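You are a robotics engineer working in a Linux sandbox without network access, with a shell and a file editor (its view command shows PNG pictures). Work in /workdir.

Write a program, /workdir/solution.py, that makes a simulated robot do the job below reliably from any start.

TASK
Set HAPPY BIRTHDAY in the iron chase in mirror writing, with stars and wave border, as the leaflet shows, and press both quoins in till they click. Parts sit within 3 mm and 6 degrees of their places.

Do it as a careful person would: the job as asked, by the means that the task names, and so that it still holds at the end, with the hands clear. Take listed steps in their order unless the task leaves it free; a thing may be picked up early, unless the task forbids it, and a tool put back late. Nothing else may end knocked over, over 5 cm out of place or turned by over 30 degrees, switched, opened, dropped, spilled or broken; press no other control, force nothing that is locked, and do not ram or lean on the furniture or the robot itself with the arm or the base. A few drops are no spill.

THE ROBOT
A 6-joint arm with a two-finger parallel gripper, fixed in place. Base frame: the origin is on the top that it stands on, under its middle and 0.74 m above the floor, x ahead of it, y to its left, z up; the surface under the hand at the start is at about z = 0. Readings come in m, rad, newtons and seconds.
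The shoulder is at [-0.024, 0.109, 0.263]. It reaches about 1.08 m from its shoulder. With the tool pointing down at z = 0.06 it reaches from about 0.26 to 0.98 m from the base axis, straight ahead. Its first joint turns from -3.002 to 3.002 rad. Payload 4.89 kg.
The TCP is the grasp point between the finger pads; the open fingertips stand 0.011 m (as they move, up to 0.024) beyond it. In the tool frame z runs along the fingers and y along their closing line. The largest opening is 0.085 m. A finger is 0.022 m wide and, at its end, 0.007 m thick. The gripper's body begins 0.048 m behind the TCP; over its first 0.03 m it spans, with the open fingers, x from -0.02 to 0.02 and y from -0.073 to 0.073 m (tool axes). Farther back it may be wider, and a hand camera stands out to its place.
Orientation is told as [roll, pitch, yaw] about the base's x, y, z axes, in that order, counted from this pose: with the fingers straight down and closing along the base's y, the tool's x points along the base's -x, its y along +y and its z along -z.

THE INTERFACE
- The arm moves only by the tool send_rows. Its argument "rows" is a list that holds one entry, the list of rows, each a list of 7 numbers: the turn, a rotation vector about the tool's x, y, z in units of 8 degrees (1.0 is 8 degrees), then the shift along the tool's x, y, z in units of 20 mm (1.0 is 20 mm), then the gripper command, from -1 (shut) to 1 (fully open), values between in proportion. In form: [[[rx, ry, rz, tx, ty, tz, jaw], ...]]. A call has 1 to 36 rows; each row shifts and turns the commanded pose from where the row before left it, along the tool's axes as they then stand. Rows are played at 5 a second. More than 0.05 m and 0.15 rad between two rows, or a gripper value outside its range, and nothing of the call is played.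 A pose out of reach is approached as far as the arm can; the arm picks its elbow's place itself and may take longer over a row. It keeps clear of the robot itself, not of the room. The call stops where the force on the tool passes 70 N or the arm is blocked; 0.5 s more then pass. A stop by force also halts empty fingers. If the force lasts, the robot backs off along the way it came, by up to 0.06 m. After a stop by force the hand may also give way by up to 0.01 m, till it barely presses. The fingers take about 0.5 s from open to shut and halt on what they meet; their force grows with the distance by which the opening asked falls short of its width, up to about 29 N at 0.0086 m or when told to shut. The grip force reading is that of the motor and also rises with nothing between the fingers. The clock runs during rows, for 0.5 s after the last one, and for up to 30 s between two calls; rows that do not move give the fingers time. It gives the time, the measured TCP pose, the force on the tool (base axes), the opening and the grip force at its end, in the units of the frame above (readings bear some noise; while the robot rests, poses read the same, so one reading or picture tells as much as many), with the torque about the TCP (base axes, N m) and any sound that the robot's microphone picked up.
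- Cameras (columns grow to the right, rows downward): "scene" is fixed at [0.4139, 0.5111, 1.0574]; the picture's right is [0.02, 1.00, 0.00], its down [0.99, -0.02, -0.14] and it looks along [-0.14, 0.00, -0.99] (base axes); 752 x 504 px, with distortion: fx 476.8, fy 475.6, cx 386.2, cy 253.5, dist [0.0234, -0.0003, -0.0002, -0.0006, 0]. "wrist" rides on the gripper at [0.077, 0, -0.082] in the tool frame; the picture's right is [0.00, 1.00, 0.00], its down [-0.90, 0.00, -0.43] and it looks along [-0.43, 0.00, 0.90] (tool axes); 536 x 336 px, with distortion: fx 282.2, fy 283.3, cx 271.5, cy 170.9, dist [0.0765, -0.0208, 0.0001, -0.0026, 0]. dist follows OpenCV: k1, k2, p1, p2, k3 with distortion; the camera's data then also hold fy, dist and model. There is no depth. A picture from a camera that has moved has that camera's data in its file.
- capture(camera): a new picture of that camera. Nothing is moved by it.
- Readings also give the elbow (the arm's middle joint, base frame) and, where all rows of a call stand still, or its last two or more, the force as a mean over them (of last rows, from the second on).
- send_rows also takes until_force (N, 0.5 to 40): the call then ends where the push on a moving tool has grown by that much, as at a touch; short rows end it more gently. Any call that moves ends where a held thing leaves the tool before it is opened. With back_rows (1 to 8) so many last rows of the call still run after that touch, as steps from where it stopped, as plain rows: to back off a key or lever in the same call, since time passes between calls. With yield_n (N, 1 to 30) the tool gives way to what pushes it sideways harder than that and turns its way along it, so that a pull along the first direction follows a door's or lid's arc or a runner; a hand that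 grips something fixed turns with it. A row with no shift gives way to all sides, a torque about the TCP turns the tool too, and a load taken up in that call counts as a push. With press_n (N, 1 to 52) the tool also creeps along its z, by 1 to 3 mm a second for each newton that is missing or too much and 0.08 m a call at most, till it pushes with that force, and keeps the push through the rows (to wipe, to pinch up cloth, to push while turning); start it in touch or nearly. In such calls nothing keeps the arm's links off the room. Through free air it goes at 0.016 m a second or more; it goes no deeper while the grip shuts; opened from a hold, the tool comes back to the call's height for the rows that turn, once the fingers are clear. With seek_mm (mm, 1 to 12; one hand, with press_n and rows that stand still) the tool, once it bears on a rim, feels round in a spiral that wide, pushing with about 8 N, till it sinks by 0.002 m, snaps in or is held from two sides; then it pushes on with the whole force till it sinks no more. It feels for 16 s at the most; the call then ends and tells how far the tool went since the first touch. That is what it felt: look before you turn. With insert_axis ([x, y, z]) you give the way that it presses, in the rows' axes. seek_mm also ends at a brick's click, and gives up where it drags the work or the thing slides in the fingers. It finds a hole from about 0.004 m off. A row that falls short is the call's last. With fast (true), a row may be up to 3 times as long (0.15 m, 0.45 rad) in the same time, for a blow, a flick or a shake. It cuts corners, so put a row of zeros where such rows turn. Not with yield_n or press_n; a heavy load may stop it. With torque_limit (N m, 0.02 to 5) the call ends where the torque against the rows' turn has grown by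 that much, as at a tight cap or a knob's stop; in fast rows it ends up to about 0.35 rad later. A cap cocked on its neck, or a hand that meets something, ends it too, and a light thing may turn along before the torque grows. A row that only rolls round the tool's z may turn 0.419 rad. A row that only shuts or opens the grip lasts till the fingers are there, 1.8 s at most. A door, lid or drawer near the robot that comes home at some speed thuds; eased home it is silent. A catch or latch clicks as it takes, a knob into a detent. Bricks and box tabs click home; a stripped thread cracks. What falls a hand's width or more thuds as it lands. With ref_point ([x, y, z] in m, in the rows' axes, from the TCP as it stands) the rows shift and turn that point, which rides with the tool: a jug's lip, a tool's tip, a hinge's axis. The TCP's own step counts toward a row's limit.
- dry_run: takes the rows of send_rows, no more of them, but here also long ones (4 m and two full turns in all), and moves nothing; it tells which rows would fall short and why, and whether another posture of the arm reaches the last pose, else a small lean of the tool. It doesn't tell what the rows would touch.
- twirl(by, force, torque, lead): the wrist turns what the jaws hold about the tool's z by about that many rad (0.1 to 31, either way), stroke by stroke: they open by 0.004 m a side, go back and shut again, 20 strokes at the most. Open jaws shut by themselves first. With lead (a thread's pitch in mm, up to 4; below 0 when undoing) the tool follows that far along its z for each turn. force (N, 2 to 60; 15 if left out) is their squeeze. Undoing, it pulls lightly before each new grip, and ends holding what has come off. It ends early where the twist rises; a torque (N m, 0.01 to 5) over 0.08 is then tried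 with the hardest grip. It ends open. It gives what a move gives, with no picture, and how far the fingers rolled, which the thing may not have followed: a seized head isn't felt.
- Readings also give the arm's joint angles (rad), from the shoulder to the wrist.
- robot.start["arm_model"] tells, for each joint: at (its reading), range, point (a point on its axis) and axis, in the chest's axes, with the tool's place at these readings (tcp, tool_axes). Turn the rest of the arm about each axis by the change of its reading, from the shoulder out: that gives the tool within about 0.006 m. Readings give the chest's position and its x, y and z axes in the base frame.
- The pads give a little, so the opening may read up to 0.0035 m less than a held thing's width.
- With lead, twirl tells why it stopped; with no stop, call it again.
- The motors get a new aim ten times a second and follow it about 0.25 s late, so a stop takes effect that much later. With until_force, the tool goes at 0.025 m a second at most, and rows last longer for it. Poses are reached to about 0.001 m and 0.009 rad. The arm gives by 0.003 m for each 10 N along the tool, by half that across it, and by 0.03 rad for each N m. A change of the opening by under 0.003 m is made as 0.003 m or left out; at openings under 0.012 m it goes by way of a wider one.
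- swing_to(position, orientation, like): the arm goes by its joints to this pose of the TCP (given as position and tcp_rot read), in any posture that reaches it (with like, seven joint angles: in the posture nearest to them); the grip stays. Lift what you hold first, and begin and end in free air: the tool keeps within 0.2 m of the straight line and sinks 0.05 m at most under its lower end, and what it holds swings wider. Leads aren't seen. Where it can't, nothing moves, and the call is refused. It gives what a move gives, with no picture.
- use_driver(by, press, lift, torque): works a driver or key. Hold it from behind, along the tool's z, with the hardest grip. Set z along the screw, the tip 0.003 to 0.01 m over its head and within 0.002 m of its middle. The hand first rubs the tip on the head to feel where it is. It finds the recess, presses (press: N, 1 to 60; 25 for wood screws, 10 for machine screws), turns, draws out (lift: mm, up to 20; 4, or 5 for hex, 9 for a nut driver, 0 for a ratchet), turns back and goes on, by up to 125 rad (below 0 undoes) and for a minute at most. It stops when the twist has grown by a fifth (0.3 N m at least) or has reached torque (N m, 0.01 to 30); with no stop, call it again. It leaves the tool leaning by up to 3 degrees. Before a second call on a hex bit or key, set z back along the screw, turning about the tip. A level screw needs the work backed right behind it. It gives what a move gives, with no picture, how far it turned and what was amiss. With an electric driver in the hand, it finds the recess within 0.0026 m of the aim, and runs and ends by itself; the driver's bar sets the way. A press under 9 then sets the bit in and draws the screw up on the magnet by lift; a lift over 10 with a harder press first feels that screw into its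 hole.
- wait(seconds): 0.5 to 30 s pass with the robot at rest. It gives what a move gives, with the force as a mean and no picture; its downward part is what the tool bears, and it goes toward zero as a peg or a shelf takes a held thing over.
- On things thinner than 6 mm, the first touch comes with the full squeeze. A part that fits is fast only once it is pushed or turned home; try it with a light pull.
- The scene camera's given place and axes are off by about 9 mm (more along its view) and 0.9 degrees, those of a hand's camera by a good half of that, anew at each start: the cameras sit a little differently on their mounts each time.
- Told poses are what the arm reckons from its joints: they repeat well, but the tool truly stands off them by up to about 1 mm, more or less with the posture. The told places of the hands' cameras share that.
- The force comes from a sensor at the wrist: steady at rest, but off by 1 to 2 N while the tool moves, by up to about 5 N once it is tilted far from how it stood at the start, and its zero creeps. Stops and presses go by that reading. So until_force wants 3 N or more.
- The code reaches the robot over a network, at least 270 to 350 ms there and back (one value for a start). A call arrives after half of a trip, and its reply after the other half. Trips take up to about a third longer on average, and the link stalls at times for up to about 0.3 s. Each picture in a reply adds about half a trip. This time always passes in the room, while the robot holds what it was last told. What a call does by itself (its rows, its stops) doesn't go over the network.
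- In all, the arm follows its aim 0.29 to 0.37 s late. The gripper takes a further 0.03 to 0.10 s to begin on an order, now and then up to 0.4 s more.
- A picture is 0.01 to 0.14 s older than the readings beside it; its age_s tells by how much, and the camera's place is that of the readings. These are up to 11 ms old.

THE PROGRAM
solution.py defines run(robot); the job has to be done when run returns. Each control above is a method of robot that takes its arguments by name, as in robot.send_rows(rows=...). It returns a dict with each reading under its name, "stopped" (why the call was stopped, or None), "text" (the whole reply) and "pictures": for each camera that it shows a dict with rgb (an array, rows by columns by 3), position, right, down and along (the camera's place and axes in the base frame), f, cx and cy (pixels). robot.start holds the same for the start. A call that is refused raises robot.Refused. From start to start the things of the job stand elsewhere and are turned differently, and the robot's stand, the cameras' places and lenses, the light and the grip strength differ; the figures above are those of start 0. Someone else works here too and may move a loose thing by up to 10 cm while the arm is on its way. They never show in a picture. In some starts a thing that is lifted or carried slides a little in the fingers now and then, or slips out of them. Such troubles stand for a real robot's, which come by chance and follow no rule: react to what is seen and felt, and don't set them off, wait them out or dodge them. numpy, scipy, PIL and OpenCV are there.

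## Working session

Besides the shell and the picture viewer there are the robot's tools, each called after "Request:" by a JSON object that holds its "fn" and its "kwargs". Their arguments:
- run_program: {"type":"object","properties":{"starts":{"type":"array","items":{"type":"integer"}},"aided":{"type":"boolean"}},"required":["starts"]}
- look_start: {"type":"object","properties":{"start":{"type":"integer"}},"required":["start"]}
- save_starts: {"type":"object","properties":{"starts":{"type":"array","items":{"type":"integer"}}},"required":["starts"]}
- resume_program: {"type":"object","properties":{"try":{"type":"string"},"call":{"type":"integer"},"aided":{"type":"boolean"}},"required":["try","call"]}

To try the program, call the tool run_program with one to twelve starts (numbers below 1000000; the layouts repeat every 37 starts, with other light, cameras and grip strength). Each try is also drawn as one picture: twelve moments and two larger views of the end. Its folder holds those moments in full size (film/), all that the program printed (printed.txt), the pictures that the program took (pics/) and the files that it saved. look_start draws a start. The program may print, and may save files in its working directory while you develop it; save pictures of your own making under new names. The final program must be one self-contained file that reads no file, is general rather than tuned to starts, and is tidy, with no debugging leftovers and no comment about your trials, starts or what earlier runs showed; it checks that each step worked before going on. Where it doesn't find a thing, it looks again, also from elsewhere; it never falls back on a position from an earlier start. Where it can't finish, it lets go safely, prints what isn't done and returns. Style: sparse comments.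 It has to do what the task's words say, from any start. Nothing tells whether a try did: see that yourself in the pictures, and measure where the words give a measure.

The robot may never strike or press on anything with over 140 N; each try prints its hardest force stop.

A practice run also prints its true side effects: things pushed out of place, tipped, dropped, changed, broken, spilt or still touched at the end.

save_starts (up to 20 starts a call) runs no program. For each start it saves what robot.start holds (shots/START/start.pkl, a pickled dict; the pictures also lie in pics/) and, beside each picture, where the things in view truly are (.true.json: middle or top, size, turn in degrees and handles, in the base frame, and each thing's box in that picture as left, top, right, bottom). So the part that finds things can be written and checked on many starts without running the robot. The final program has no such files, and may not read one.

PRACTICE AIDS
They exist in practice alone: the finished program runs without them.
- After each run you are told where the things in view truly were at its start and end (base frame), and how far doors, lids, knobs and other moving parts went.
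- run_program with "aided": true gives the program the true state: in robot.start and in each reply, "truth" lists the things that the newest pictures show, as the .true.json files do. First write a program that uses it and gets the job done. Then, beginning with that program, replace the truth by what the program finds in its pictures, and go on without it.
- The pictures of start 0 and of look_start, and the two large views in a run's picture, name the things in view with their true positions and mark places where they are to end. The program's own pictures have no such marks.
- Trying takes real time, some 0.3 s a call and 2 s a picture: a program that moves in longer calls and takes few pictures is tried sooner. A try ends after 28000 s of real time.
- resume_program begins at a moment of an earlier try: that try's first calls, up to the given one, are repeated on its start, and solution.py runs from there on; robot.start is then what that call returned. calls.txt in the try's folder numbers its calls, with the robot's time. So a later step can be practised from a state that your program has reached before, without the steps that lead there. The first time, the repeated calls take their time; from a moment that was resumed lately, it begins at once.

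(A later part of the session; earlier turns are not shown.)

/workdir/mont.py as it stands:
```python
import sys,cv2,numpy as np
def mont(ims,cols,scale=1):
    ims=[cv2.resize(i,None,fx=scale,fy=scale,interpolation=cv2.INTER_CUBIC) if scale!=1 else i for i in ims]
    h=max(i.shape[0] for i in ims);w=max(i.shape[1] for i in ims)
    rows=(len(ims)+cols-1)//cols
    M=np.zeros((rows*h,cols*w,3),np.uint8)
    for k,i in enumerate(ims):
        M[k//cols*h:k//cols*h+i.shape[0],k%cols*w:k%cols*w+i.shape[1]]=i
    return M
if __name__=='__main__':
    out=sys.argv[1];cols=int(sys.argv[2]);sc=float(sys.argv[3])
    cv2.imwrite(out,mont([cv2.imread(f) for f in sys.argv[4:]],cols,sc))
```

```bash
cd /workdir; cat src/g_plan.py
```

```text
HOVER = 0.055
HALF_TURN = pose(turn(EZ, np.pi))


class Slot:
    """A part's place in the chase's frame."""

    def __init__(self, kind, channel, x):
        self.kind, self.channel = kind, channel
        self.seat = pose(p=(x, CHANNELS[channel][:, 1].mean(), FLOOR + kind.half[2]))


def forme():
    """The slots in the order of work. In mirror writing each line begins at the right."""
    slots, quoins, end = [], [], CHANNELS[0][:, 0].max()
    for channel, line in enumerate(("*HAPPY*", "BIRTHDAY")):
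        edge = end
        for letter in line:
            slots.append(Slot(TYPE[letter], channel, edge - TYPE[letter].half[0]))
            edge -= 2 * TYPE[letter].half[0]
        quoins.append(Slot(QUOIN, channel, (edge - end) / 2))
    return slots + [Slot(WAVE, 2, 0)] + quoins


class Grasp:
    """A tool pose in the part's frame, with the part's width between the fingers."""

    def __init__(self, tool, width, margin=0.006):
        self.tool, self.width, self.opening = tool, width, width + 2 * margin


def hover(T):
    """The pose from which open fingers come beside a part: from above, or from behind if it is a tall one."""
    raised = np.array(T)
    raised[..., :3, 3] += HOVER * np.where(T[..., 2:3, 3] > 0.055, -T[..., :3, 2], unit(EZ - T[..., 2:3, 1] * T[..., :3, 1]))
    return raised


def as_balls(half, T):
    P = lattice(*[np.linspace(-h, h, int(h / 0.012) + 2) for h in half])
    return np.c_[apply(T, P), np.zeros(len(P))]


def displacement(half, a, b):
    return norm(apply(a, corners(half)) - apply(b, corners(half)), axis=1).max()


def headroom(part, tools, width, up):
    """How far the hand stays above the part's lowest point when that direction of the part is up."""
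    balls = hand_balls(width)
    heights = (up @ tools[:, :3, :3]) @ balls[:, :3].T + (tools[:, :3, 3] @ up)[:, None] - balls[:, 3]
    return heights.min(1) + np.abs(up) @ part.half


def one_per_turn(poses, costs):
    """The index of the cheapest pose of each orientation, the cheapest first; infinite costs are left out."""
    best = {}
    for k in np.argsort(costs)[:np.isfinite(costs).sum()]:
        best.setdefault(poses[k][:3, :3].tobytes(), k)
    return list(best.values())


def turns_to_upright(kind, up):
    if up[2] or (kind is WAVE and up[1]):
        return 0 if up[2] > 0 else 2
    return 1


@cache
def grasps(kind, axis):
    """Tool poses that close along the axis and cover enough of the part, with a cost for each."""
    low, high = np.r_[-kind.half[:2], kind.flank.min() if axis == 0 else -kind.half[2]], np.r_[kind.half[:2], kind.flank.max()]
    face = lattice(*[(0,) if k == axis else np.arange(low[k] + 0.001, high[k], 0.002) for k in range(3)])
    tips = lattice(*[(0,) if k == axis else np.linspace(-h - 0.002, h + 0.002, 19) for k, h in enumerate(kind.half)])
    y, tools, costs = np.eye(3)[axis], [], []
    for angle in np.arange(0, 360, 10) * DEG:
        z = turn(y, angle) @ np.roll(y, 1)
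        x = np.cross(y, z)
        offset = face - tips[:, None]
        covered = (np.abs(offset @ x) < 0.011) & (np.abs(offset @ z + 0.015) < 0.015)
        area = covered.sum(1) * 4
        lever = norm(covered @ face, axis=1) / np.maximum(covered.sum(1), 1)
        for k in np.flatnonzero((area > 55) & (lever < 0.036)):
            T = pose(np.c_[x, y, z], tips[k] - z * fingertip(2 * kind.half[axis]))
            tools += [T, T @ HALF_TURN]
            costs += [300 / min(area[k], 260) + lever[k] / 0.03 + (axis == 2) * 0.5] * 2
    return np.array(tools), np.array(costs)


class Planner:
    """Chooses how to take a part, and where to put it down if it cannot go straight into the chase."""

    def __init__(self, bench):
        self.bench, self.arm = bench, bench.arm

    def obstacles(self, part):
        return [self.bench.board.box, *self.bench.chase.bars, *self.bench.boxes(part)]

    def room_for(self, tools, grasp, boxes):
        """The hand's least clearance while it comes down to the poses and shuts."""
        gap = self.arm.clearance(tools, grasp.width, boxes)
        for share in (0, 0.3, 1):
            free = gap > 0
            if free.any():
                raised = tools[free] + share * (hover(tools[free]) - tools[free])
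                gap[free] = np.minimum(gap[free], self.arm.clearance(raised, grasp.opening, boxes))
        return gap

    def setting_grasps(self, kind, slot):
        """Grasps from above that leave the part's right side free and can reach the slot, if one is given."""
        width, found = 2 * kind.half[1], []
        for pitch in np.array([0, -10, 10, -20, 20]) * DEG:
            tip = np.array([0 if kind is WAVE else kind.half[0] - 0.013, 0, kind.half[2] - 0.0095 + 0.011 * abs(pitch)])
            for roll in (0, np.pi):
                R = turn(EY, pitch) @ turn(EZ, roll) @ DOWN
                tool = pose(R, tip - R[:, 2] * fingertip(width))
                put = self.bench.chase.pose @ slot.seat @ tool if slot else None
                if not slot or self.arm.clearance([put, hover(put)], width).min() > 0.002:
                    found += [Grasp(tool, width, margin) for margin in (0.006, 0.003)]
            if found:
                break
        return found

    def setting_grasp(self, part, slot):
        """The best grasp that takes the part straight to the slot, or None; a part may count as turned round."""
        options = []
        for T in (part.pose, part.pose @ HALF_TURN) if part.kind in (TYPE["I"], QUOIN, WAVE) else (part.pose,):
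            for grasp in self.setting_grasps(part.kind, slot):
                ends = np.array([T, self.bench.chase.pose @ slot.seat]) @ grasp.tool
                if self.room_for(ends[:1], grasp, self.obstacles(part))[0] > 0.002:
                    roll = np.ptp(self.arm.model.solve(ends)[0][:, 5])
                    options.append((self.arm.effort(ends)[0] + roll + 10 * (grasp.opening < grasp.width + 0.01), grasp, T))
        if not options:
            return None
        _, grasp, part.pose = min(options, key=lambda option: option[0])
        return grasp

    def pickups(self, part, T, up):
        """For each direction the best grasp that takes the part at the pose T and can land it with its axis up upward."""
        options = []
        for axis in range(3):
            width = 2 * part.half[axis]
            if up[axis] or abs(T[2, axis]) > 0.6 or width > 0.06:
                continue
            tools, costs = grasps(part.kind, axis)
            lean, landing_lean = -tools[:, :3, 2] @ T[2, :3], -tools[:, :3, 2] @ up
            keep = (lean > 0.3) & (landing_lean > 0.3)
            tools, costs = tools[keep], (costs + 2 * (1 - lean) + 2 * (1 - landing_lean))[keep]
            above = headroom(part, tools, width, up)
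            keep = (above > 0.002) & (headroom(part, tools, width, T[2, :3]) > 0.0015)
            tools, costs, above = tools[keep], costs[keep], above[keep]
            if not keep.any():
                continue
            for margin in (0.006, 0.003):
                taken, jaws = T @ tools, Grasp(None, width, margin)
                gap = self.room_for(taken, jaws, self.obstacles(part))
                gap[self.arm.clearance(taken, jaws.opening, [(T, part.half)]) < 0.001] = 0
                gap[self.arm.clearance(hover(taken), jaws.opening, [(T, part.half)]) < 0.008] = 0
                total = costs + 0.1 * self.arm.effort(taken) + (margin < 0.006)
                total += np.maximum(0.004 - gap, 0) / 0.002 + np.maximum(0.004 - above, 0) / 0.002
                options += [(total[k], Grasp(tools[k], width, margin)) for k in np.flatnonzero(gap > 0.0015)]
        return [options[k][1] for k in one_per_turn([grasp.tool for _, grasp in options], [c for c, _ in options])]

    def landings(self, part, up):
        """Free, level places for the part with its axis up upward, with a cost for each."""
        bench = self.bench
        spots = lattice(np.arange(-0.3, 0.35, 0.03), np.arange(-0.3, 0.11, 0.03), (0,))
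        places = apply(bench.board.pose, spots)
        turns = np.array([turn(EZ, a) @ align(up, EZ) for a in np.arange(0, 360, 30) * DEG])
        reach = norm(places[:, :2] - self.arm.model.origin[:2], axis=1)
        levels = bench.level(places)
        poses = np.array([resting(part.kind, R, p, level) for p, level in zip(places, levels) for R in turns])
        cost = np.repeat(3 * norm(places - bench.chase.place, axis=1) + 20 * (reach - 0.58) ** 2 + (levels == 0), len(turns))
        halo = as_balls((part.half + 0.015) * (up == 0), np.eye(4))[:, :3]
        P = halo @ poses[:, :3, :3].transpose(0, 2, 1) + poses[:, None, :3, 3]
        level = bench.level(P)
        P[..., 2] = 0.015
        gap = np.min([box_distance(body, P).min(1) for body in [bench.chase.box, *bench.boxes(part), *self.arm.STAND]], 0)
        keep = (np.ptp(level, axis=1) == 0) & (gap > 0.012)
        return poses[keep], (cost + np.maximum(0.04 - gap, 0) / 0.015)[keep]

    def transfers(self, part, T, up, slot):
        """Yields grasps, each with a pose in which it can put the part down; an upright part can be set from there."""
        options = self.pickups(part, T, up)
        if not options:
            return
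        boxes, (poses, cost) = self.obstacles(part), self.landings(part, up)
        if up[2] > 0:
            free = np.zeros(len(poses), bool)
            for grasp in self.setting_grasps(part.kind, slot)[::2]:
                taken = poses @ grasp.tool
                free |= (self.room_for(taken, grasp, boxes) > 0.005) & (self.arm.clearance(hover(taken), grasp.opening) > 0.02)
            poses, cost = poses[free], cost[free]
        for grasp in options if len(poses) else ():
            put = poses @ grasp.tool
            good = self.arm.clearance(hover(put), grasp.opening, boxes, 0.02) > 0.012
            good &= self.arm.clearance(put, grasp.width, boxes) > 0.0015
            good &= self.arm.clearance(put, grasp.width + 0.008, boxes) > 0.0015
            q = self.arm.model.solve(np.array([T @ grasp.tool, *put]))[0]
            total = cost + 0.2 * np.abs(q[1:] - q[0]).max(1) + 2 * np.maximum(np.abs(q[1:, 5]) - 2.6, 0)
            for k in one_per_turn(poses, np.where(good, total, np.inf))[::2]:
                if self.arm.clearance([hover(put[k])], grasp.opening, [(poses[k], part.half)]) > 0.009:
                    yield grasp, poses[k]

    def transfer(self, part, slot, T=None, moves=4):
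        """The first grasp and landing of a way to get the part upright and free to be set; None if there is none."""
        T = part.pose if T is None else T
        now = Part(part.kind, T).up
        turns = turns_to_upright(part.kind, now)
        ups = [[EZ], [EZ], [EX, -EX]][turns]
        for up in ups + [now] * (0 < turns < moves):
            for grasp, landing in islice(self.transfers(part, T, up, slot), 10):
                if up[2] > 0 or self.transfer(part, slot, landing, turns_to_upright(part.kind, up)):
                    return grasp, landing
        return None

    def pushers(self, part, way, reach):
        """Tool poses in which the shut fingertips stand a little behind the part, the most upright first."""
        side, bottom = np.cross(EZ, way), part.place[2] - np.abs(part.pose[2, :3]) @ part.half
        heading = turn(EZ, np.arctan2(way[1], way[0])) @ DOWN
        leans = sorted(lattice((0, -15, 15, -30, 30), (0, -15, 15, -30, 30)) * DEG, key=norm)
        turns = np.array([turn(way, a) @ turn(side, b) @ turn(EZ, k * np.pi / 2) @ heading for a, b in leans for k in range(4)])
        tips = lattice((-0.011, 0.011), (-0.007, 0.007), (fingertip(0),)) @ turns.transpose(0, 2, 1)
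        places = (part.place - way * (reach + 0.008)) * (1, 1, 0) - (tips.mean(1) @ side)[:, None] * side
        places -= (tips @ way).max(1)[:, None] * way + tips[..., 2].min(1)[:, None] * EZ
        heights = [h for h in bottom + np.array([0.004, 0.008, 0.012]) if h < 2 * part.place[2] - bottom - 0.004]
        return np.array([pose(R, p + EZ * h) for R, p in zip(turns, places) for h in heights])

    def shove(self, part, slot):
        """The ends of a push that brings the part to where it can be taken, or None."""
        T, boxes = part.pose, self.obstacles(part)
        body = as_balls(part.half - 0.002, T)[:, :3]
        ways = [(unit(T[:3, k] * (s, s, 0)), part.half[k]) for k in range(3) for s in (1, -1) if abs(T[2, k]) < 0.6]
        for length in (0.03, 0.05, 0.08, 0.12, 0.16, 0.21, 0.26, 0.31, 0.37):
            for way, reach in ways:
                track = np.linspace(0, length, int(length / 0.01) + 1)[:, None] * way
                if min(box_distance(other, body + track[:, None]).min() for other in boxes + self.arm.room + self.arm.STAND) < -0.001:
                    continue
                if np.ptp(self.bench.level(part.place + track)) > 0:
                    continue
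                tools = self.pushers(part, way, reach)
                tools = tools[self.room_for(tools, Grasp(None, 0, 0), [part.box, *boxes]) > 0.002]
                for d in track + way * 0.008:
                    if len(tools):
                        tools = tools[self.arm.clearance([shifted(tool, d) for tool in tools], 0, boxes) > 0.002]
                if len(tools) and self.transfer(part, slot, shifted(T, way * (length - 0.015))):
                    return tools[0], shifted(tools[0], way * (length + 0.008))
        return None
```

```bash
cd /workdir; cat src/h_job.py; cat src/dev_tail.py; cat ex.py; cat build.sh
```

```text
class Compositor:
    """Carries out the job, slot by slot."""

    def __init__(self, robot):
        self.arm = Arm(robot)
        self.bench = Bench(self.arm)
        self.planner = Planner(self.bench)
        self.slots = forme()
        self.held = self.grasp = self.in_hand = None
        self.focus, self.proofed = None, False

    @property
    def empty(self):
        return [slot for slot in self.slots if slot not in self.bench.placed]

    @property
    def unlocked(self):
        return [slot for slot in self.slots if slot.kind is QUOIN and slot.channel not in self.bench.locked]

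    @property
    def gripping(self):
        return self.held is not None and abs(self.arm.opening - self.grasp.width) < 0.005

    def touched(self, path, **options):
        """Follows the path; tells whether a touch ended the move."""
        stopped = self.arm.follow(path, **options)
        if stopped and any(reason in stopped for reason in ("left the tool", "blocked", "out of reach")):
            raise Trouble(stopped)
        return bool(stopped)

    def feel(self, goal, force, step=0.001):
        return self.touched(self.arm.line(self.arm.aim, goal, step), until_force=force)

    def rise(self):
        self.touched(self.arm.line(self.arm.aim, hover(self.arm.aim), 0.015))

    def take(self, part, grasp):
        """Picks the part up; gives False if a last look shows that the plan has to be made anew."""
        arm, bench, planned = self.arm, self.bench, part.pose
        self.focus = part.place
        arm.travel(hover(planned @ grasp.tool), bench.boxes(), grasp.opening)
        ok = bench.confirm(part, [bench.snap()])
        log("confirm", part.kind.name, ok, bench.last_seen, untwist(inv(planned) @ bench.last_seen.pose))
        if not ok and not bench.confirm(part, bench.look(part.place)):
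            bench.loose.remove(part)
            raise Trouble(f"'{part.kind.name}' is not where it was")
        if displacement(part.half, part.pose, planned) > 0.004:
            return False
        goal = part.pose @ grasp.tool
        if not ok:
            arm.travel(hover(goal), bench.boxes(), grasp.opening)
        bench.loose.remove(part)
        self.touched([hover(goal), *arm.line(hover(goal), goal, 0.005)], until_force=8)
        if norm((arm.tool - goal)[:3, 3]) > 0.003:
            raise Trouble("the fingers met something")
        in_hand = inv(arm.tool) @ part.pose
        arm.grip(0)
        log("grip", arm.opening, grasp.width, untwist(inv(goal) @ arm.tool))
        if not -0.0045 < arm.opening - grasp.width < 0.0045:
            arm.grip(max(grasp.opening, arm.opening + 0.008))
            raise Trouble(f"'{part.kind.name}' is not between the fingers as planned")
        R, p = in_hand[:3, :3], in_hand[:3, 3]
        closing = R[:, np.abs(R[1]).argmax()]
        self.held, self.grasp, grasp.width = part, grasp, arm.opening
        self.hold(pose(align(closing * np.sign(closing[1]), EY) @ R, p * (1, 0, 1)))
        self.rise()
        return True

    def hold(self, in_hand):
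        self.in_hand, self.arm.load = in_hand, as_balls(self.held.half, in_hand)

    def inspect(self):
        """Pictures the held part, and notes it if it has slid between the fingers."""
        view, tool, part = self.bench.snap(), self.arm.tool, self.held
        if not self.gripping:
            raise Trouble("the held thing left the tool")
        seen = Part(part.kind, tool @ self.in_hand, [view])
        seen.fit((12, 10, 7, 5, 3, 2, 2), (0.002, 0.1, 0.002, 0.003, 0.001, 0.003), tool[:3, :3])
        slid = departure(inv(tool) @ seen.pose, self.in_hand)
        log("inspect", seen.shown(), seen, slid)
        if seen.shown() and (norm(slid[3:]) > 0.004 or abs(slid[1]) > (0.03 if part.kind is WAVE else 0.12)):
            self.hold(nudged(self.in_hand, slid * (0, 1, 0, 1, 0, 1)))
            log("SLID")
        return view

    def let_go(self):
        T = self.arm.tool @ self.in_hand
        self.held, self.arm.load = None, np.zeros((0, 4))
        self.arm.grip(self.grasp.width + 0.008)
        self.rise()
        return T

    def put_down(self, landing):
        arm, bench, part = self.arm, self.bench, self.held
        arm.travel(hover(landing @ inv(self.in_hand)), bench.boxes())
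        self.inspect()
        self.focus, goal = landing[:3, 3], landing @ inv(self.in_hand)
        self.touched([hover(goal), *arm.line(hover(goal), shifted(goal, 0.007 * EZ), 0.005)], until_force=8)
        if (arm.tool - goal)[2, 3] > 0.011:
            raise Trouble("something is in the way of putting a part down")
        self.feel(shifted(goal, -0.006 * EZ), 3)
        T = self.let_go()
        long = T[:3, int(part.kind is not WAVE)]
        if part.kind is WAVE and abs(long[2]) > 0.9:
            part.pose, part.flat = resting(WAVE, landing[:3, :3], T[:3, 3], float(bench.level(T[:3, 3]))), True
        else:
            bench.views = []
            part = bench.study(T[:3, 3], np.arctan2(long[1], long[0]), part.kind is WAVE)
        log("staged", part, part and part.up, untwist(inv(landing) @ T))
        if part is None:
            raise Trouble("a part is not where it was put down")
        part.staged = True
        bench.loose.append(part)

    def push(self, part, start, end):
        """Pushes the part along with the shut fingertips, then finds it again."""
        arm, bench = self.arm, self.bench
        self.focus = part.place
        arm.travel(hover(start), bench.boxes(), 0)
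        bench.loose.remove(part)
        if self.feel(start, 6, 0.005):
            raise Trouble("the fingers met something")
        hit = self.feel(end, 6, 0.005)
        way = (arm.tool - start)[:3, 3]
        log("pushed", hit, way)
        self.touched([shifted(arm.aim, -0.004 * unit(way))])
        self.rise()
        self.focus = part.place + way
        bench.search(self.focus)

    def steer(self, goal, normal):
        """Trims the hand's place across the normal till it reads as the goal does."""
        arm = self.arm
        for _ in range(3):
            miss = (goal - arm.tool)[:3, 3]
            miss -= normal * (miss @ normal)
            if norm(miss) < 0.001 and abs(miss @ self.bench.chase.pose[:3, 1]) < 0.0003:
                break
            self.touched([shifted(arm.aim, 0.8 * miss)])

    def offset(self, slot, point=(0, 0, 0)):
        """How far a point of the held part is from where it belongs, in the chase's axes."""
        return apply(inv(self.bench.chase.pose @ slot.seat) @ self.arm.tool @ self.in_hand, point) - point

    def sink(self, slot, height, point):
        """Lowers the held part till the point is that far above its place, feeling for the channel on the way."""
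        arm, normal = self.arm, self.bench.chase.pose[:3, 2]
        for force in (4, 8):
            if self.offset(slot, point)[2] > height + 0.003:
                hit = self.feel(shifted(arm.aim, normal * (height - self.offset(slot, point)[2])), force)
                log("sink", force, hit, self.offset(slot, point), arm.state["force"])
        if self.offset(slot, point)[2] > DEPTH - 0.0035:
            self.touched([arm.aim] * 3, press_n=8, seek_mm=3, insert_axis=list(-normal @ arm.aim[:3, :3]))
            log("seek", str(arm.state["stopped"])[:40], self.offset(slot, point))
        return self.offset(slot, point)[2] < DEPTH - 0.0035

    def slide(self, slot):
        """Slides the held part to the right till it touches."""
        right = self.bench.chase.pose[:3, 0]
        for force in (3, 6):
            hit = self.feel(shifted(self.arm.aim, right * (0.002 - self.offset(slot)[0])), force)
            log("slide", hit, self.offset(slot), np.round(self.arm.state["force"] @ self.bench.chase.pose[:3, :3], 1).tolist())
            if self.offset(slot)[0] > -0.0015:
                break

    def insert(self, slot):
        """Lowers the held part a little left of its place and slides it home; the wave goes in right end first."""
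        arm, bench, kind = self.arm, self.bench, slot.kind
        tip = np.array([1, 0, -1]) * kind.half
        lead = pose(p=(-0.005 * (kind is not QUOIN), 0, 0))

        def tilted(degrees):
            return pose(p=tip) @ pose(turn(EY, degrees * DEG * (kind is WAVE))) @ pose(p=-tip)

        def held_at(height):
            return bench.chase.pose @ slot.seat @ pose(p=EZ * height) @ lead @ tilted(4) @ inv(self.in_hand)

        for _ in range(3):
            arm.travel(held_at(0.04), bench.boxes())
            self.focus = bench.chase.place
            view = self.inspect()
            slid = departure(self.in_hand, inv(self.grasp.tool))
            if norm(slid[3:]) > 0.009 or norm(slid[:3]) > 0.2:
                raise Trouble(f"'{kind.name}' has slid between the fingers")
            before = bench.chase.pose
            found = bench.follow_chase([view], [(arm.tool @ self.in_hand, kind.half)])
            log("chase", bench.last_chase, untwist(inv(before) @ bench.chase.pose))
            if not found and not bench.follow_chase(bench.look(bench.chase.place, distance=0.22)):
                raise Trouble("the chase is not where it was")
            if not found:
                arm.travel(held_at(0.04), bench.boxes())
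            normal, brink = bench.chase.pose[:3, 2], held_at(DEPTH + 0.004)
            self.touched([held_at(0.035), *arm.line(held_at(0.035), brink, 0.005)], until_force=7)
            log("brink", bool(arm.state["stopped"]), self.offset(slot, tip))
            if self.offset(slot, tip)[2] < DEPTH + 0.008:
                self.steer(brink, normal)
                if self.sink(slot, 0.004 if kind is WAVE else -0.001, tip):
                    break
            self.touched(arm.line(arm.aim, shifted(arm.aim, 0.03 * normal), 0.01))
        else:
            raise Trouble(f"'{kind.name}' does not go into its channel")
        if kind is WAVE:
            self.slide(slot)
            start = arm.aim @ self.in_hand
            hit = self.touched([start @ tilted(-a) @ inv(self.in_hand) for a in np.linspace(0, 4, 13)], until_force=8)
            log("level", hit, self.offset(slot, tip), self.offset(slot, tip * (-1, 1, 1)), arm.state["moment"])
            self.feel(shifted(arm.aim, -normal * (self.offset(slot)[2] + 0.002)), 8)
            log("down", self.offset(slot, tip), self.offset(slot, tip * (-1, 1, 1)), arm.state["moment"])
        elif kind is not QUOIN:
            self.touched([shifted(arm.aim, normal * 0.0015)])
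            self.slide(slot)
        part, self.proofed = self.held, False
        self.let_go()
        part.pose, bench.placed[slot] = bench.chase.pose @ slot.seat, part
        view = bench.snap()
        bench.follow_chase([view])
        ok = bench.seated(slot, [view])
        log("seated", kind.name, ok, bench.last_seen, bench.last_miss, bench.last_chase)
        if not ok and not bench.checked_closely(slot):
            del bench.placed[slot]
            raise Trouble(f"'{kind.name}' does not sit in its place")

    def press(self, slot):
        """Presses the quoin in with the shut fingertips till it clicks."""
        arm, bench = self.arm, self.bench
        self.focus, clicks = bench.chase.place, arm.clicks
        top = bench.chase.pose @ slot.seat @ pose(p=(-0.001, 0, QUOIN.half[2] + 0.01))
        turns = lattice((0, -12, 12), (0, -12, 12), (90, -90)) * DEG
        tools = np.array([top @ pose(turn(EX, a) @ turn(EY, b) @ turn(EZ, c) @ DOWN) for a, b, c in turns])
        tools = tools @ pose(p=-EZ * fingertip(0))
        blocked = np.minimum(arm.clearance(tools, 0), arm.clearance(hover(tools), 0)) < 0.002
        goal = tools[(arm.effort(tools) + 100 * blocked + 60 * norm(turns[:, :2], axis=1)).argmin()]
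        arm.travel(hover(goal), bench.boxes(), 0)
        if not self.feel(goal, 8, 0.005):
            self.steer(goal, top[:3, 2])
            self.feel(shifted(arm.aim, -0.014 * top[:3, 2]), 6)
        for force in (25, 35, 45):
            self.touched([arm.aim] * 8, press_n=force)
            log("press", force, apply(inv(bench.chase.pose @ slot.seat), apply(arm.tool, EZ * fingertip(0))), arm.state["force"])
            if arm.clicks > clicks:
                bench.locked.add(slot.channel)
                break
        self.rise()
        if slot.channel not in bench.locked:
            raise Trouble("the quoin did not click")

    def shift(self, part):
        """Moves the part to a free place, turning it toward upright; else pushes it, or makes room round it."""
        wanted = {slot.kind: slot for slot in reversed(self.empty)}
        others = [other for other in self.bench.loose if (other.kind in wanted or other.kind in UNREAD) and not other.staged]
        for mover in [part, *sorted(set(others) - {part}, key=lambda other: norm(other.place - part.place))[:3]]:
            plan = self.planner.transfer(mover, wanted.get(mover.kind))
            if plan:
                grasp, landing = plan
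                log("shift", mover, mover.pose[2, :3], apply(inv(self.bench.board.pose), mover.place), "lean", -(mover.pose @ grasp.tool)[2, 2], -(landing @ grasp.tool)[2, 2], "to", landing[2, :3], apply(inv(self.bench.board.pose), landing[:3, 3]))
                if self.take(mover, grasp):
                    self.put_down(landing)
                return
            plan = mover is part and self.planner.shove(part, wanted.get(part.kind))
            if plan:
                log("shove", part, part.pose[2, :3], apply(inv(self.bench.board.pose), part.place))
                self.push(part, *plan)
                return
        part.sure, self.focus = False, part.place
        raise Trouble(f"'{part.kind.name}' cannot be taken where it lies")

    def fill(self, slot):
        """Takes the next step toward filling the slot."""
        bench = self.bench
        fitting = [part for part in bench.loose if part.kind is slot.kind]
        if not fitting and slot.kind in TYPE.values():
            fitting = [part for part in bench.loose if part.kind in UNREAD]
        if not fitting:
            self.focus = None
            raise Trouble(f"'{slot.kind.name}' is not found")
        fitting.sort(key=lambda part: (not part.staged, norm(part.place - bench.chase.place)))
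        for part in fitting:
            grasp = part.kind is slot.kind and part.up[2] > 0 and self.planner.setting_grasp(part, slot)
            if grasp:
                if self.take(part, grasp):
                    self.insert(slot)
                return
        self.shift(fitting[0])

    def step(self):
        bench = self.bench
        strays = [part for part in bench.loose if part.kind is not CLUTTER and bench.level(part.place) > 0.012]
        if strays and self.empty:
            self.shift(min(strays, key=lambda part: part.place @ bench.chase.pose[:3, 0]))
        elif self.empty:
            self.fill(self.empty[0])
        elif not self.proofed:
            bench.search(bench.chase.place)
            self.proofed = True
        else:
            self.press(self.unlocked[0])

    def lift_clear(self):
        arm = self.arm
        if not self.gripping:
            self.held, arm.load = None, np.zeros((0, 4))
        height = arm.aim[2, 3]
        if height < 0.06 or (height < 0.16 and arm.clearance([hover(arm.aim)], arm.opening) > 0.002):
            self.rise()

    def free_hand(self):
        if self.gripping:
            arm, part = self.arm, self.held
            poses, cost = self.planner.landings(part, self.held.up)
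            put, boxes = poses @ inv(self.in_hand), self.planner.obstacles(part)
            cost += 100 * (np.minimum(arm.clearance(put, self.grasp.opening, boxes), arm.clearance(hover(put), self.grasp.opening, boxes)) < 0.001)
            self.put_down(poses[(cost + 0.2 * arm.effort(put)).argmin()])

    def recover(self, everywhere):
        """Finds out afresh how things stand, and ends with an empty hand."""
        self.lift_clear()
        if everywhere or self.focus is None:
            self.bench.survey()
        else:
            self.bench.search(self.focus)
        for part in self.bench.loose:
            log("part", part, apply(inv(self.bench.board.pose), part.place), part.pose[2, :3])
        self.free_hand()

    def work(self):
        """Goes on as long as it gets further."""
        best, idle, lost = 0, 0, True
        while idle < 36 and (self.empty or self.unlocked):
            try:
                if lost:
                    self.recover(idle > 18)
                else:
                    self.step()
                idle, lost = idle + 1, False
            except (Trouble, self.arm.robot.Refused) as trouble:
                print("Looking again:", trouble)
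                log("trouble", self.arm.state["time"])
                if self.held and not self.gripping:
                    self.focus = self.arm.tool[:3, 3]
                idle, lost = idle + 3, True
            done = len(self.bench.placed) + len(self.bench.locked)
            if done > best:
                best, idle = done, 0

    def retire(self):
        """Lets go, lifts the hand clear and tells what is not done."""
        arm, bench = self.arm, self.bench
        try:
            self.lift_clear()
            self.free_hand()
        except (Trouble, arm.robot.Refused):
            if self.gripping:
                arm.move(shifted(arm.aim, -EZ * arm.aim[2, 3]), 0.003, until_force=4)
                self.let_go()
        if bench.surveyed:
            views = bench.look(bench.chase.place, distance=0.22)
            if bench.follow_chase(views):
                for slot in list(bench.placed):
                    if bench.seated(slot, views) is False and not bench.checked_closely(slot):
                        del bench.placed[slot]
                    log("final", slot.kind.name, bench.last_seen, bench.last_miss)
        for slot in self.empty:
            print(f"Not done: '{slot.kind.name}' is not set in line {slot.channel + 1}.")
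        for slot in self.unlocked:
            print(f"Not done: the quoin of line {slot.channel + 1} is not pressed in.")
        if not self.empty and not self.unlocked:
            print("The forme is set, and both quoins have clicked.")


def run(robot):
    job = Compositor(robot)
    try:
        job.work()
    finally:
        job.retire()


# ---- development wrapper ----
import pickle, time, traceback
np.set_printoptions(precision=1, suppress=True, linewidth=200)
_job = run
_LOG = []


def _fmt(x):
    if isinstance(x, Part):
        like = f" L{x.likeness():.2f}" if x.kind.glyph and x.views else ""
        return f"<{x.kind.name}{round(x.half[0]*2e3) if x.kind.name=='?' else ''} e{x.edges:.2f}{like} v{len(x.views)}{' sure'*bool(x.sure)}{' flat'*bool(x.flat)} {getattr(x,'note',[])[:4] or ''}>"
    if isinstance(x, np.ndarray):
        return str(x * 1e3) if np.abs(x).max() < 1.01 else str(x)
    if isinstance(x, float):
        return f"{x*1e3:.1f}m" if abs(x) < 0.1 else f"{x:.2f}"
    return str(x)


_OUT = []
_print = print


def print(*a):
    _OUT.append(" ".join(map(str, (len(_LOG), *a))))


def log(*a):
    print(*map(_fmt, a))


class _Spy:
    def __init__(self, robot):
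        self._r, self.start, self.Refused = robot, robot.start, robot.Refused

    def __getattr__(self, name):
        def call(**k):
            r = getattr(self._r, name)(**k)
            _LOG.append((name, k, r))
            if r.get("heard"):
                log("HEARD", r["heard"])
            return r
        return call


def run(robot):
    t0 = time.process_time()
    try:
        _job(_Spy(robot))
    except Exception:
        print(traceback.format_exc())
    print("time", [r["time"] for *_, r in _LOG if "time" in r][-1], "cpu", round(time.process_time() - t0), "calls", len(_LOG), "pictures", sum(n == "capture" for n, *_ in _LOG))
    open("out.txt", "w").write("\n".join(_OUT))
    _print(sum("Looking again" in x for x in _OUT), "troubles;", *_OUT[-2:])
    if not getattr(robot, "replay", False):
        for _, _, r in _LOG:
            for p in r.get("pictures", {}).values():
                p.pop("rgb")
        pickle.dump((robot.start, _LOG), open("log.pkl", "wb"))
import sys,glob,os,time
os.chdir('/workdir')
exec(''.join(open('src/'+f).read() for f in sorted(os.listdir('src')) if f[1]=='_'))
import pickle
from mont import mont
def save(n,im): cv2.imwrite('v/'+n+'.png',np.ascontiguousarray(im[...,::-1]) if im.ndim==3 else im)
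def load(s,run='010'): return pickle.load(open(f'runs/{run}_start{s}/log.pkl','rb'))
S10=(2,4,5,6,8,22,25,31)
def tool_of(state): return pose(Rotation.from_euler("xyz", state["tcp_rot"]).as_matrix() @ DOWN, state["position"])
def yaw(T): return np.degrees(np.arctan2(T[1,0],T[0,0]))
np.set_printoptions(precision=3,suppress=True,linewidth=150)
def overlay(v,body,size=None,scale=2,name=None):
    im=v.rgb if name is None else np.dstack([cv2.normalize(getattr(v,name),None,0,255,cv2.NORM_MINMAX).astype(np.uint8)]*3)
    im=cv2.resize(im,None,fx=scale,fy=scale,interpolation=cv2.INTER_CUBIC)
    for b in body if isinstance(body,list) else [body]:
        for o in ([b.kind.outline]+([b.kind.glyph] if b.kind.glyph else []) if hasattr(b,'kind') else [b.OUTLINE]+([b.RIMS] if hasattr(b,'RIMS') else [])):
            P,_,_=o.visible(b.pose,v)
            for u in (v.project(P)+.5)*scale-.5:cv2.circle(im,tuple(u.round().astype(int)),0,(0,255,0),-1)
    if size:
        c=(v.project(b.place)*scale).astype(int);im=cv2.getRectSubPix(im,(size[0]*scale,size[1]*scale),(float(c[0]),float(c[1])))
    return im
import json
def pics(run,s):
    d=f'runs/{run}_start{s}';F=sorted(f for f in glob.glob(d+'/pics/*.png') if not os.path.basename(f).startswith('000_'))
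    F.sort(key=lambda f:int(os.path.basename(f).split('_')[0]))
    N=[int(l.split()[0]) for l in open(d+'/calls.txt') if 'capture' in l]
    return dict(zip(N,F))
def picture(f): return dict(json.load(open(f[:-3]+'json')),rgb=cv2.imread(f)[...,::-1].copy())
def rl(run,s):
    st,L=pickle.load(open(f'runs/{run}_start{s}/log.pkl','rb'));P=pics(run,s)
    for i,(n,k,r) in enumerate(L):
        if n=='capture':r['pictures'][k['camera']]['rgb']=cv2.imread(P[i+1])[...,::-1].copy()
    return st,L
def view_at(L,i,o):
    a=[r for n,k,r in L[:i] if 'position' in r][-1]
    return View(L[i][2]['pictures']['wrist'],o,(tool_of(a),a['opening']))
#!/bin/bash
cd /workdir; cat src/?_*.py > solution.py
[ "$1" = dev ] && cat src/dev_tail.py >> solution.py
python3 -m py_compile solution.py
```

```bash
cd /workdir; ls runs/013_start6 runs/013_start8; cat runs/013_start6/printed.txt | tail; tail -8 runs/013_start6/calls.txt | cut -c1-300; cat runs/013_start8/printed.txt | tail -5; echo; cut -c1-220 runs/013_start0/out.txt | head -150
```

```text
runs/013_start6:
calls.txt
film
film.png
pics
printed.txt
solution.py

runs/013_start8:
pics
printed.txt
solution.py
191 445.8 s send_rows
192 447.6 s send_rows
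193 450.2 s send_rows
194 450.5 s capture
195 454.3 s send_rows
196 454.6 s capture
197 461.8 s send_rows
198 462.1 s capture

84 part <wave e0.72 L0.93 v5 sure flat [0.56, 0.56, 0.56, 0.39]> [ 0.2 94.9 16. ] [   0.    0. 1000.]
84 part <I e0.66 L0.94 v2 sure flat > [ -56.5 -192.9    7. ] [   0.   -0. 1000.]
84 part <quoin e0.74 v4 sure flat [0.73, 0.59, 0.43, 0.29]> [-153.4  -24.4   13.5] [-1000.    -0.     0.]
84 part <H e0.65 L0.93 v5 flat > [-160.8   33.9   16. ] [   0.   -0. 1000.]
84 part <* e0.56 L0.97 v5 sure flat > [-221.9   44.9   16. ] [  -0.    0. 1000.]
84 part <P e0.68 L0.95 v5 sure flat > [-131.7   94.8   16. ] [  -0.   -0. 1000.]
84 part <T e0.65 L0.95 v5 sure flat > [-244.7  -12.    16. ] [  -0.   -0. 1000.]
84 part <S e0.60 L0.94 v5 sure flat > [-164.8  -85.2   16. ] [  -0.    0. 1000.]
84 part <Y e0.66 L0.97 v4 sure flat > [-316.4   70.9   16. ] [   0.   -0. 1000.]
84 part <D e0.86 L0.97 v1 sure flat > [-342.7  -46.5   16. ] [   0.    0. 1000.]
84 part <P e0.68 L0.91 v3 sure flat > [-101.9 -236.9    7. ] [  -0.   -0. 1000.]
84 part <A e0.61 L0.89 v3 sure flat > [ 149.9 -132.4   16. ] [   0.   -0. 1000.]
84 part <N e0.58 L0.94 v4 sure flat > [165.1 -20.3  16. ] [  -0.    0. 1000.]
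84 part <B e0.64 L0.94 v5 flat > [165.  45.  16.] [   0.   -0. 1000.]
84 part <E e0.60 L0.95 v5 sure flat > [222.3 -20.   16. ] [  -0.   -0. 1000.]
84 part <Y e0.62 L0.95 v5 sure flat > [275.1  53.9  16. ] [  -0.   -0. 1000.]
84 part <A e0.56 L0.93 v5 sure flat > [210.  -73.7  16. ] [   0.   -0. 1000.]
84 part <quoin e0.46 v4 sure flat [0.52, 0.4, 0.34, 0.34]> [169.4 166.5   6.5] [    0.    -0. -1000.]
84 part <R e0.58 L0.95 v3 sure flat > [281.8 114.8  16. ] [   0.   -0. 1000.]
84 part <* e0.59 L0.96 v3 sure flat > [359.4  -4.2  16. ] [   0.    0. 1000.]
86 confirm * True <* e0.57 L0.95 v1 flat > [ 0.   0.   9.6 -0.2 -0.   0. ]
88 grip 34.0m 34.0m [ 0.  -4.   3.   0.2 -0.2  0.1]
91 inspect True <* e0.53 L0.84 v1 > [ 0.1 17.8 -0.1 -0.1  0.4 -0.2]
91 chase [64.9 61.9] [-5.1 -4.7  4.8  0.5  0.7  0.7]
92 brink False [-5.1  0.1 13.9]
93 sink 4 False [-4.9  0.1 -0.1] [0.0, 0.0, 3.2]
95 slide True [-1.8  0.1  0.8] [-1.2, 0.2, 0.1]
96 slide True [-1.7  0.1  0.8] [-1.6, 0.6, 0.0]
99 seated * True <* e0.55 L0.94 v1 > [10.7 -9.9 -1.2 -0.9 -0.5  0.6] [67.4 66.3]
101 confirm H True <H e0.83 L0.94 v1 flat > [ 0.   0.   8.8 -0.3  0.1 -0. ]
103 grip 34.0m 34.0m [-3.  -0.   1.6  0.3 -0.2  0.6]
106 inspect True <H e0.49 L0.78 v1 > [-0.  56.3  0.  -1.8  0.1  1.8]
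106 chase [70.1 75.9] [-6.4 -0.8 -2.9 -2.1  0.  -0.4]
107 brink False [-4.9  0.4 13.6]
111 sink 4 False [-5.7 -0.1  0.2] [-0.4, 0.0, 0.9]
113 slide True [0.1 0.  2. ] [-1.8, 1.1, 0.4]
116 seated H True <H e0.65 L0.85 v1 > [ 1.3 -7.5  3.4  0.  -0.6 -0.6] [70.5 72.2]
118 confirm A True <A e0.76 L0.97 v1 flat > [ 0.  -0.   4.7 -0.1 -0.6 -0. ]
120 grip 34.0m 34.0m [-3.   0.  -2.5 -0.6 -0.7  0.1]
123 inspect True <A e0.59 L0.88 v1 > [-0.  38.   0.   0.8 -0.3 -1.3]
123 chase [45.9 88.9] [ 2.9  7.  -8.8  0.6 -0.2  0.3]
124 brink False [-5.2  0.3 14.1]
125 sink 4 False [-4.9  0.3 -0.2] [0.0, 0.4, 0.3]
127 slide True [-1.2  0.1  0.9] [-0.2, 0.2, 0.5]
130 seated A True <A e0.73 L0.98 v1 > [ -0.8 -29.3   9.   -1.4  -0.   -0.9] [48.4 67. ]
132 confirm P True <P e0.77 L0.97 v1 flat > [ 0.   0.   2.8 -0.1 -0.3 -0. ]
134 grip 34.0m 34.0m [-2.   4.   3.1 -0.1  0.  -0.3]
137 inspect True <P e0.71 L0.87 v1 > [-0.1 34.3  0.1 -1.6  0.4  3.4]
137 chase [63.1 65.7] [ -2.3 -20.5  14.8  -0.1   0.2   0.1]
138 brink False [-4.5  0.4 13.8]
141 sink 4 True [-5.9 -0.3 10.4] [0.3, -0.1, 0.4]
142 sink 8 False [-5.3 -0.1  1.1] [-0.1, -0.8, 4.4]
144 slide True [-0.1 -0.3  1.1] [-1.1, 0.3, 1.4]
147 seated P True <P e0.80 L0.94 v1 > [ 6.   0.5 -1.7 -0.2 -0.4 -1.1] [65.4 68.7]
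149 confirm P True <P e0.81 L0.95 v1 flat > [ 0.   0.  -5.9  0.4 -0.6 -0. ]
151 grip 34.0m 34.0m [-2.   5.  -4.3 -0.6  0.3 -0.3]
154 inspect True <P e0.67 L0.88 v1 > [ 0.1  2.8 -0.  -2.9  0.7  2.4]
154 chase [61.  75.1] [-0.5  0.9 -2.6 -0.1 -0.1  0. ]
155 brink False [-4.6 -0.2 14.2]
156 sink 4 False [-4.3 -0.1 -1.1] [-0.5, -0.7, 3.4]
158 slide True [ 0.7 -0.2 -0.2] [-1.4, -0.3, 0.5]
161 seated P True <P e0.83 L0.92 v1 > [ 6.5 -8.3  1.8 -1.7 -0.8 -1. ] [67.7 74. ]
163 confirm Y True <Y e0.88 L0.99 v1 flat > [ 0.   0.   3.8 -0.2  0.1  0. ]
165 grip 34.0m 34.0m [-0.   2.   2.5 -0.6  0.2  1.1]
168 inspect True <Y e0.63 L0.85 v1 > [ 0.1 25.3 -0.   0.3  0.2 -0.3]
168 chase [68.9 81.1] [ 1.2 -6.2  1.  -0.5  0.2  0.4]
169 brink False [-5.5  0.3 13.3]
170 sink 4 True [-4.9  0.3  8.7] [0.9, 0.0, 1.4]
171 sink 8 True [-4.7 -0.   8.2] [0.4, 0.1, 2.0]
172 seek stopped in row 3: it sank and bears agai [-4.7 -0.3 -1.4]
174 slide True [-0.4 -0.5 -0.1] [-1.8, 0.6, 1.2]
177 seated Y True <Y e0.81 L0.95 v1 > [ 3.1 -0.8 -1.1 -2.4 -0.9 -1.1] [66.  57.4]
177 shift <* e0.59 L0.96 v3 sure flat > [   0.    0. 1000.] [359.4  -4.2  16. ] lean 0.98 0.98 to [   0.    0. 1000.] [-180.   90.   16.]
179 confirm * True <* e0.76 L0.94 v1 flat > [ 0.   0.  -4.2  0.2 -0.1 -0. ]
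181 grip 21.1m 21.0m [ 5.7 -0.5  4.2  0.3 -0.3 -0.2]
184 inspect True <* e0.66 L0.77 v1 > [-0.2 35.7  0.4 -1.5  0.5  1.8]
190 staged <* e0.60 L0.99 v1 sure flat > [   0.    0. 1000.] [ 1.  -2.  -3.2 -0.4  0.5 -0.4]
192 confirm * True <* e0.73 L0.99 v1 flat > [ 0.   0.   4.4 -0.6  0.4 -0. ]
194 grip 34.0m 34.0m [-0.   0.   1.2  0.   0.2  0.4]
197 inspect True <* e0.56 L0.94 v1 > [ 0.  -4.1 -0.   0.8  0.4  1.8]
197 chase [70.2 76.6] [ -5.7 -10.2   1.3  -0.8  -0.3  -0.4]
198 brink False [-5.1 -0.5 13.5]
200 sink 4 True [-4.9 -0.5  2.5] [0.6, 0.5, 1.0]
201 sink 8 True [-4.7 -0.5  2.5] [0.8, 0.7, 1.4]
203 slide True [-3.2 -0.3  3.6] [-0.2, -1.1, 0.4]
204 slide False [0.1 0.1 3.4] [-4.8, -1.8, 1.8]
207 seated * True <* e0.68 L0.95 v1 > [12.8 -2.3  3.5 -1.5 -0.8  0.5] [67.8 67.1]
209 confirm B True <B e0.59 L0.90 v1 flat > [0.  0.  8.  0.1 0.  0. ]
211 grip 34.0m 34.0m [ 0.  -0.   2.3 -0.3  0.   0.4]
214 inspect False <B e0.59 L0.71 v1 > [-0.  45.4  0.1  0.3  0.3  0.5]
214 chase [63.1 32.5] [-11.4  -5.7   5.5  -0.5  -1.3  -2.1]
215 brink False [-5.4  0.2 14.1]
216 sink 4 False [-5.3  0.4 -0.3] [-0.9, -0.1, 0.4]
218 slide True [-0.4 -0.   1. ] [0.3, -0.3, -0.2]
221 seated B True <B e0.65 L0.86 v1 > [ 7.5  4.5  3.3 -1.4  0.9 -0.3] [61.1 71.3]
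223 confirm I True <I e0.88 L0.92 v1 flat > [ 0.  -0.   1.6 -0.4  1.4 -0. ]
225 grip 34.0m 34.0m [ 0.  -3.   2.7 -0.7  0.4 -0.3]
228 inspect True <I e0.49 L0.91 v1 > [ 0.1 14.3 -0.1 -0.1  0.5  0.3]
228 chase [73.5 75.9] [-4.8  1.   0.6 -1.2  0.2 -0. ]
229 brink False [-4.8 -0.3 14.6]
231 sink 4 False [-5.4  0.7  0. ] [0.4, 0.0, 0.5]
233 slide True [-0.1  0.7  1.6] [-0.8, 0.4, 0.4]
236 seated I True <I e0.82 L0.99 v1 > [-2.3 -2.3 -1.6  0.2  0.6 -1. ] [68.  63.8]
236 shift <R e0.58 L0.95 v3 sure flat > [   0.   -0. 1000.] [281.8 114.8  16. ] lean 0.98 0.98 to [   0.    0. 1000.] [-180.   90.   16.]
238 confirm R True <R e0.84 L0.97 v1 flat > [  0.   -0.  -16.1   0.8   0.3  -0. ]
240 grip 19.5m 20.0m [ 0.   3.5  0.2  0.2  0.6 -1. ]
243 inspect True <R e0.65 L0.94 v1 > [-0.1 13.  -0.  -0.7 -0.   0.4]
249 staged <R e0.89 L0.98 v1 sure flat > [   0.   -0. 1000.] [ 0.   2.  -1.7 -0.5  0.4  0.3]
251 confirm R True <R e0.79 L0.96 v1 flat > [-0.  -0.   9.8  0.1  0.6  0. ]
253 grip 34.0m 34.0m [-4.   2.   0.6  0.2  0.5  0.5]
256 inspect True <R e0.47 L0.76 v1 > [ 0.3 41.  -0.3  0.4 -0.3  0.1]
256 chase [71.1 57.7] [-1.6 -2.6 -0.3  0.3 -0.3 -0.1]
257 brink False [-5.6  0.1 14.1]
258 sink 4 True [-4.9  0.7  9. ] [-0.9, 0.7, -0.7]
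259 sink 8 False [-5.1  1.1  0.1] [0.1, 0.2, 0.4]
261 slide True [-0.3  0.9  0.8] [-0.1, 0.8, 0.4]
264 seated R True <R e0.85 L0.97 v1 > [  0.  -29.   -1.5  -0.1   0.4   0.2] [81.7 76.3]
266 confirm T True <T e0.84 L0.98 v1 flat > [-0.   0.   2.8  0.1 -0.   0. ]
268 grip 34.0m 34.0m [ 0.  -2.   2.2 -0.3  0.2 -0.4]
271 inspect True <T e0.75 L0.84 v1 > [-0.  29.3  0.  -0.7  0.2 -0.3]
271 chase [63.6 73.9] [12.8 -3.5  1.4 -0.5 -0.3  0.1]
272 brink False [-4.1  0.4 14.6]
274 sink 4 True [-5.5  0.7  9.5] [-0.2, 0.7, 0.5]
275 sink 8 True [-5.1  0.6  9.6] [-1.1, 1.1, 0.4]
276 seek stopped in row 3: it sank and bears agai [-6.3  1.3 -0.7]
278 slide False [ 1.3  1.3 -0.1] [-2.2, -0.3, 0.9]
281 seated T True <T e0.76 L0.93 v1 > [ 0.3  2.6 -3.8  0.2  0.7 -0.6] [54.  80.1]
281 Looking again: 'H' is not found
281 trouble 662.90
324 part <wave e0.72 L0.89 v5 sure flat [0.56, 0.56, 0.56, 0.39]> [-0.3 94.8 16. ] [   0.    0. 1000.]
324 part <quoin e0.74 v4 sure flat [0.73, 0.59, 0.43, 0.29]> [-153.3  -24.5   13.5] [-1000.    -0.     0.]
324 part <S e0.60 L0.91 v5 sure flat > [-164.8  -85.1   16. ] [  -0.    0. 1000.]
324 part <Y e0.66 L0.92 v4 sure flat > [-317.6   70.2   16. ] [   0.   -0. 1000.]
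324 part <D e0.86 L0.76 v1 sure flat > [-343.1  -46.    16. ] [  -0.    0. 1000.]
324 part <N e0.58 L0.91 v4 sure flat > [165.  -19.9  16. ] [  -0.    0. 1000.]
324 part <E e0.60 L0.89 v5 sure flat > [222.2 -19.8  16. ] [  -0.   -0. 1000.]
324 part <A e0.56 L0.89 v5 sure flat > [210.  -73.8  16. ] [   0.   -0. 1000.]
324 part <quoin e0.46 v4 sure flat [0.52, 0.4, 0.34, 0.34]> [168.7 165.7   6.5] [    0.     0. -1000.]
324 part <H e0.58 L0.92 v5 flat > [256.8 -15.1  16. ] [  -0.   -0. 1000.]
326 confirm H True <H e0.80 L0.96 v1 flat > [-0.  -0.   4.1  0.1 -0.1 -0. ]
328 grip 34.0m 34.0m [-2.  -2.  -1.2 -0.1  0.6  0.9]
331 inspect True <H e0.44 L0.78 v1 > [ 0.1 36.1  0.  -1.8 -0.3  2.8]
331 chase [61.  71.4] [ 3.7  3.8 -0.1 -0.2 -0.4  0.5]
332 brink False [-4.8  0.3 13.6]
334 sink 4 True [-5.   0.5  8.9] [-0.5, -0.6, -0.5]
335 sink 8 False [-5.3  0.6 -0. ] [-0.7, -0.4, 1.8]
337 slide True [-1.2  0.5  0.8] [0.1, 1.2, 0.1]
340 seated H True <H e0.87 L0.98 v1 > [ -0.6 -25.9  -3.4  -0.3   0.3  -1.1] [68.3 80.4]
342 confirm D True <D e0.82 L0.97 v1 flat > [-0.  -0.   2.2 -0.4 -0.1 -0. ]
344 grip 34.0m 34.0m [ 2.  -0.  -2.3 -0.6  0.2 -0.1]
```

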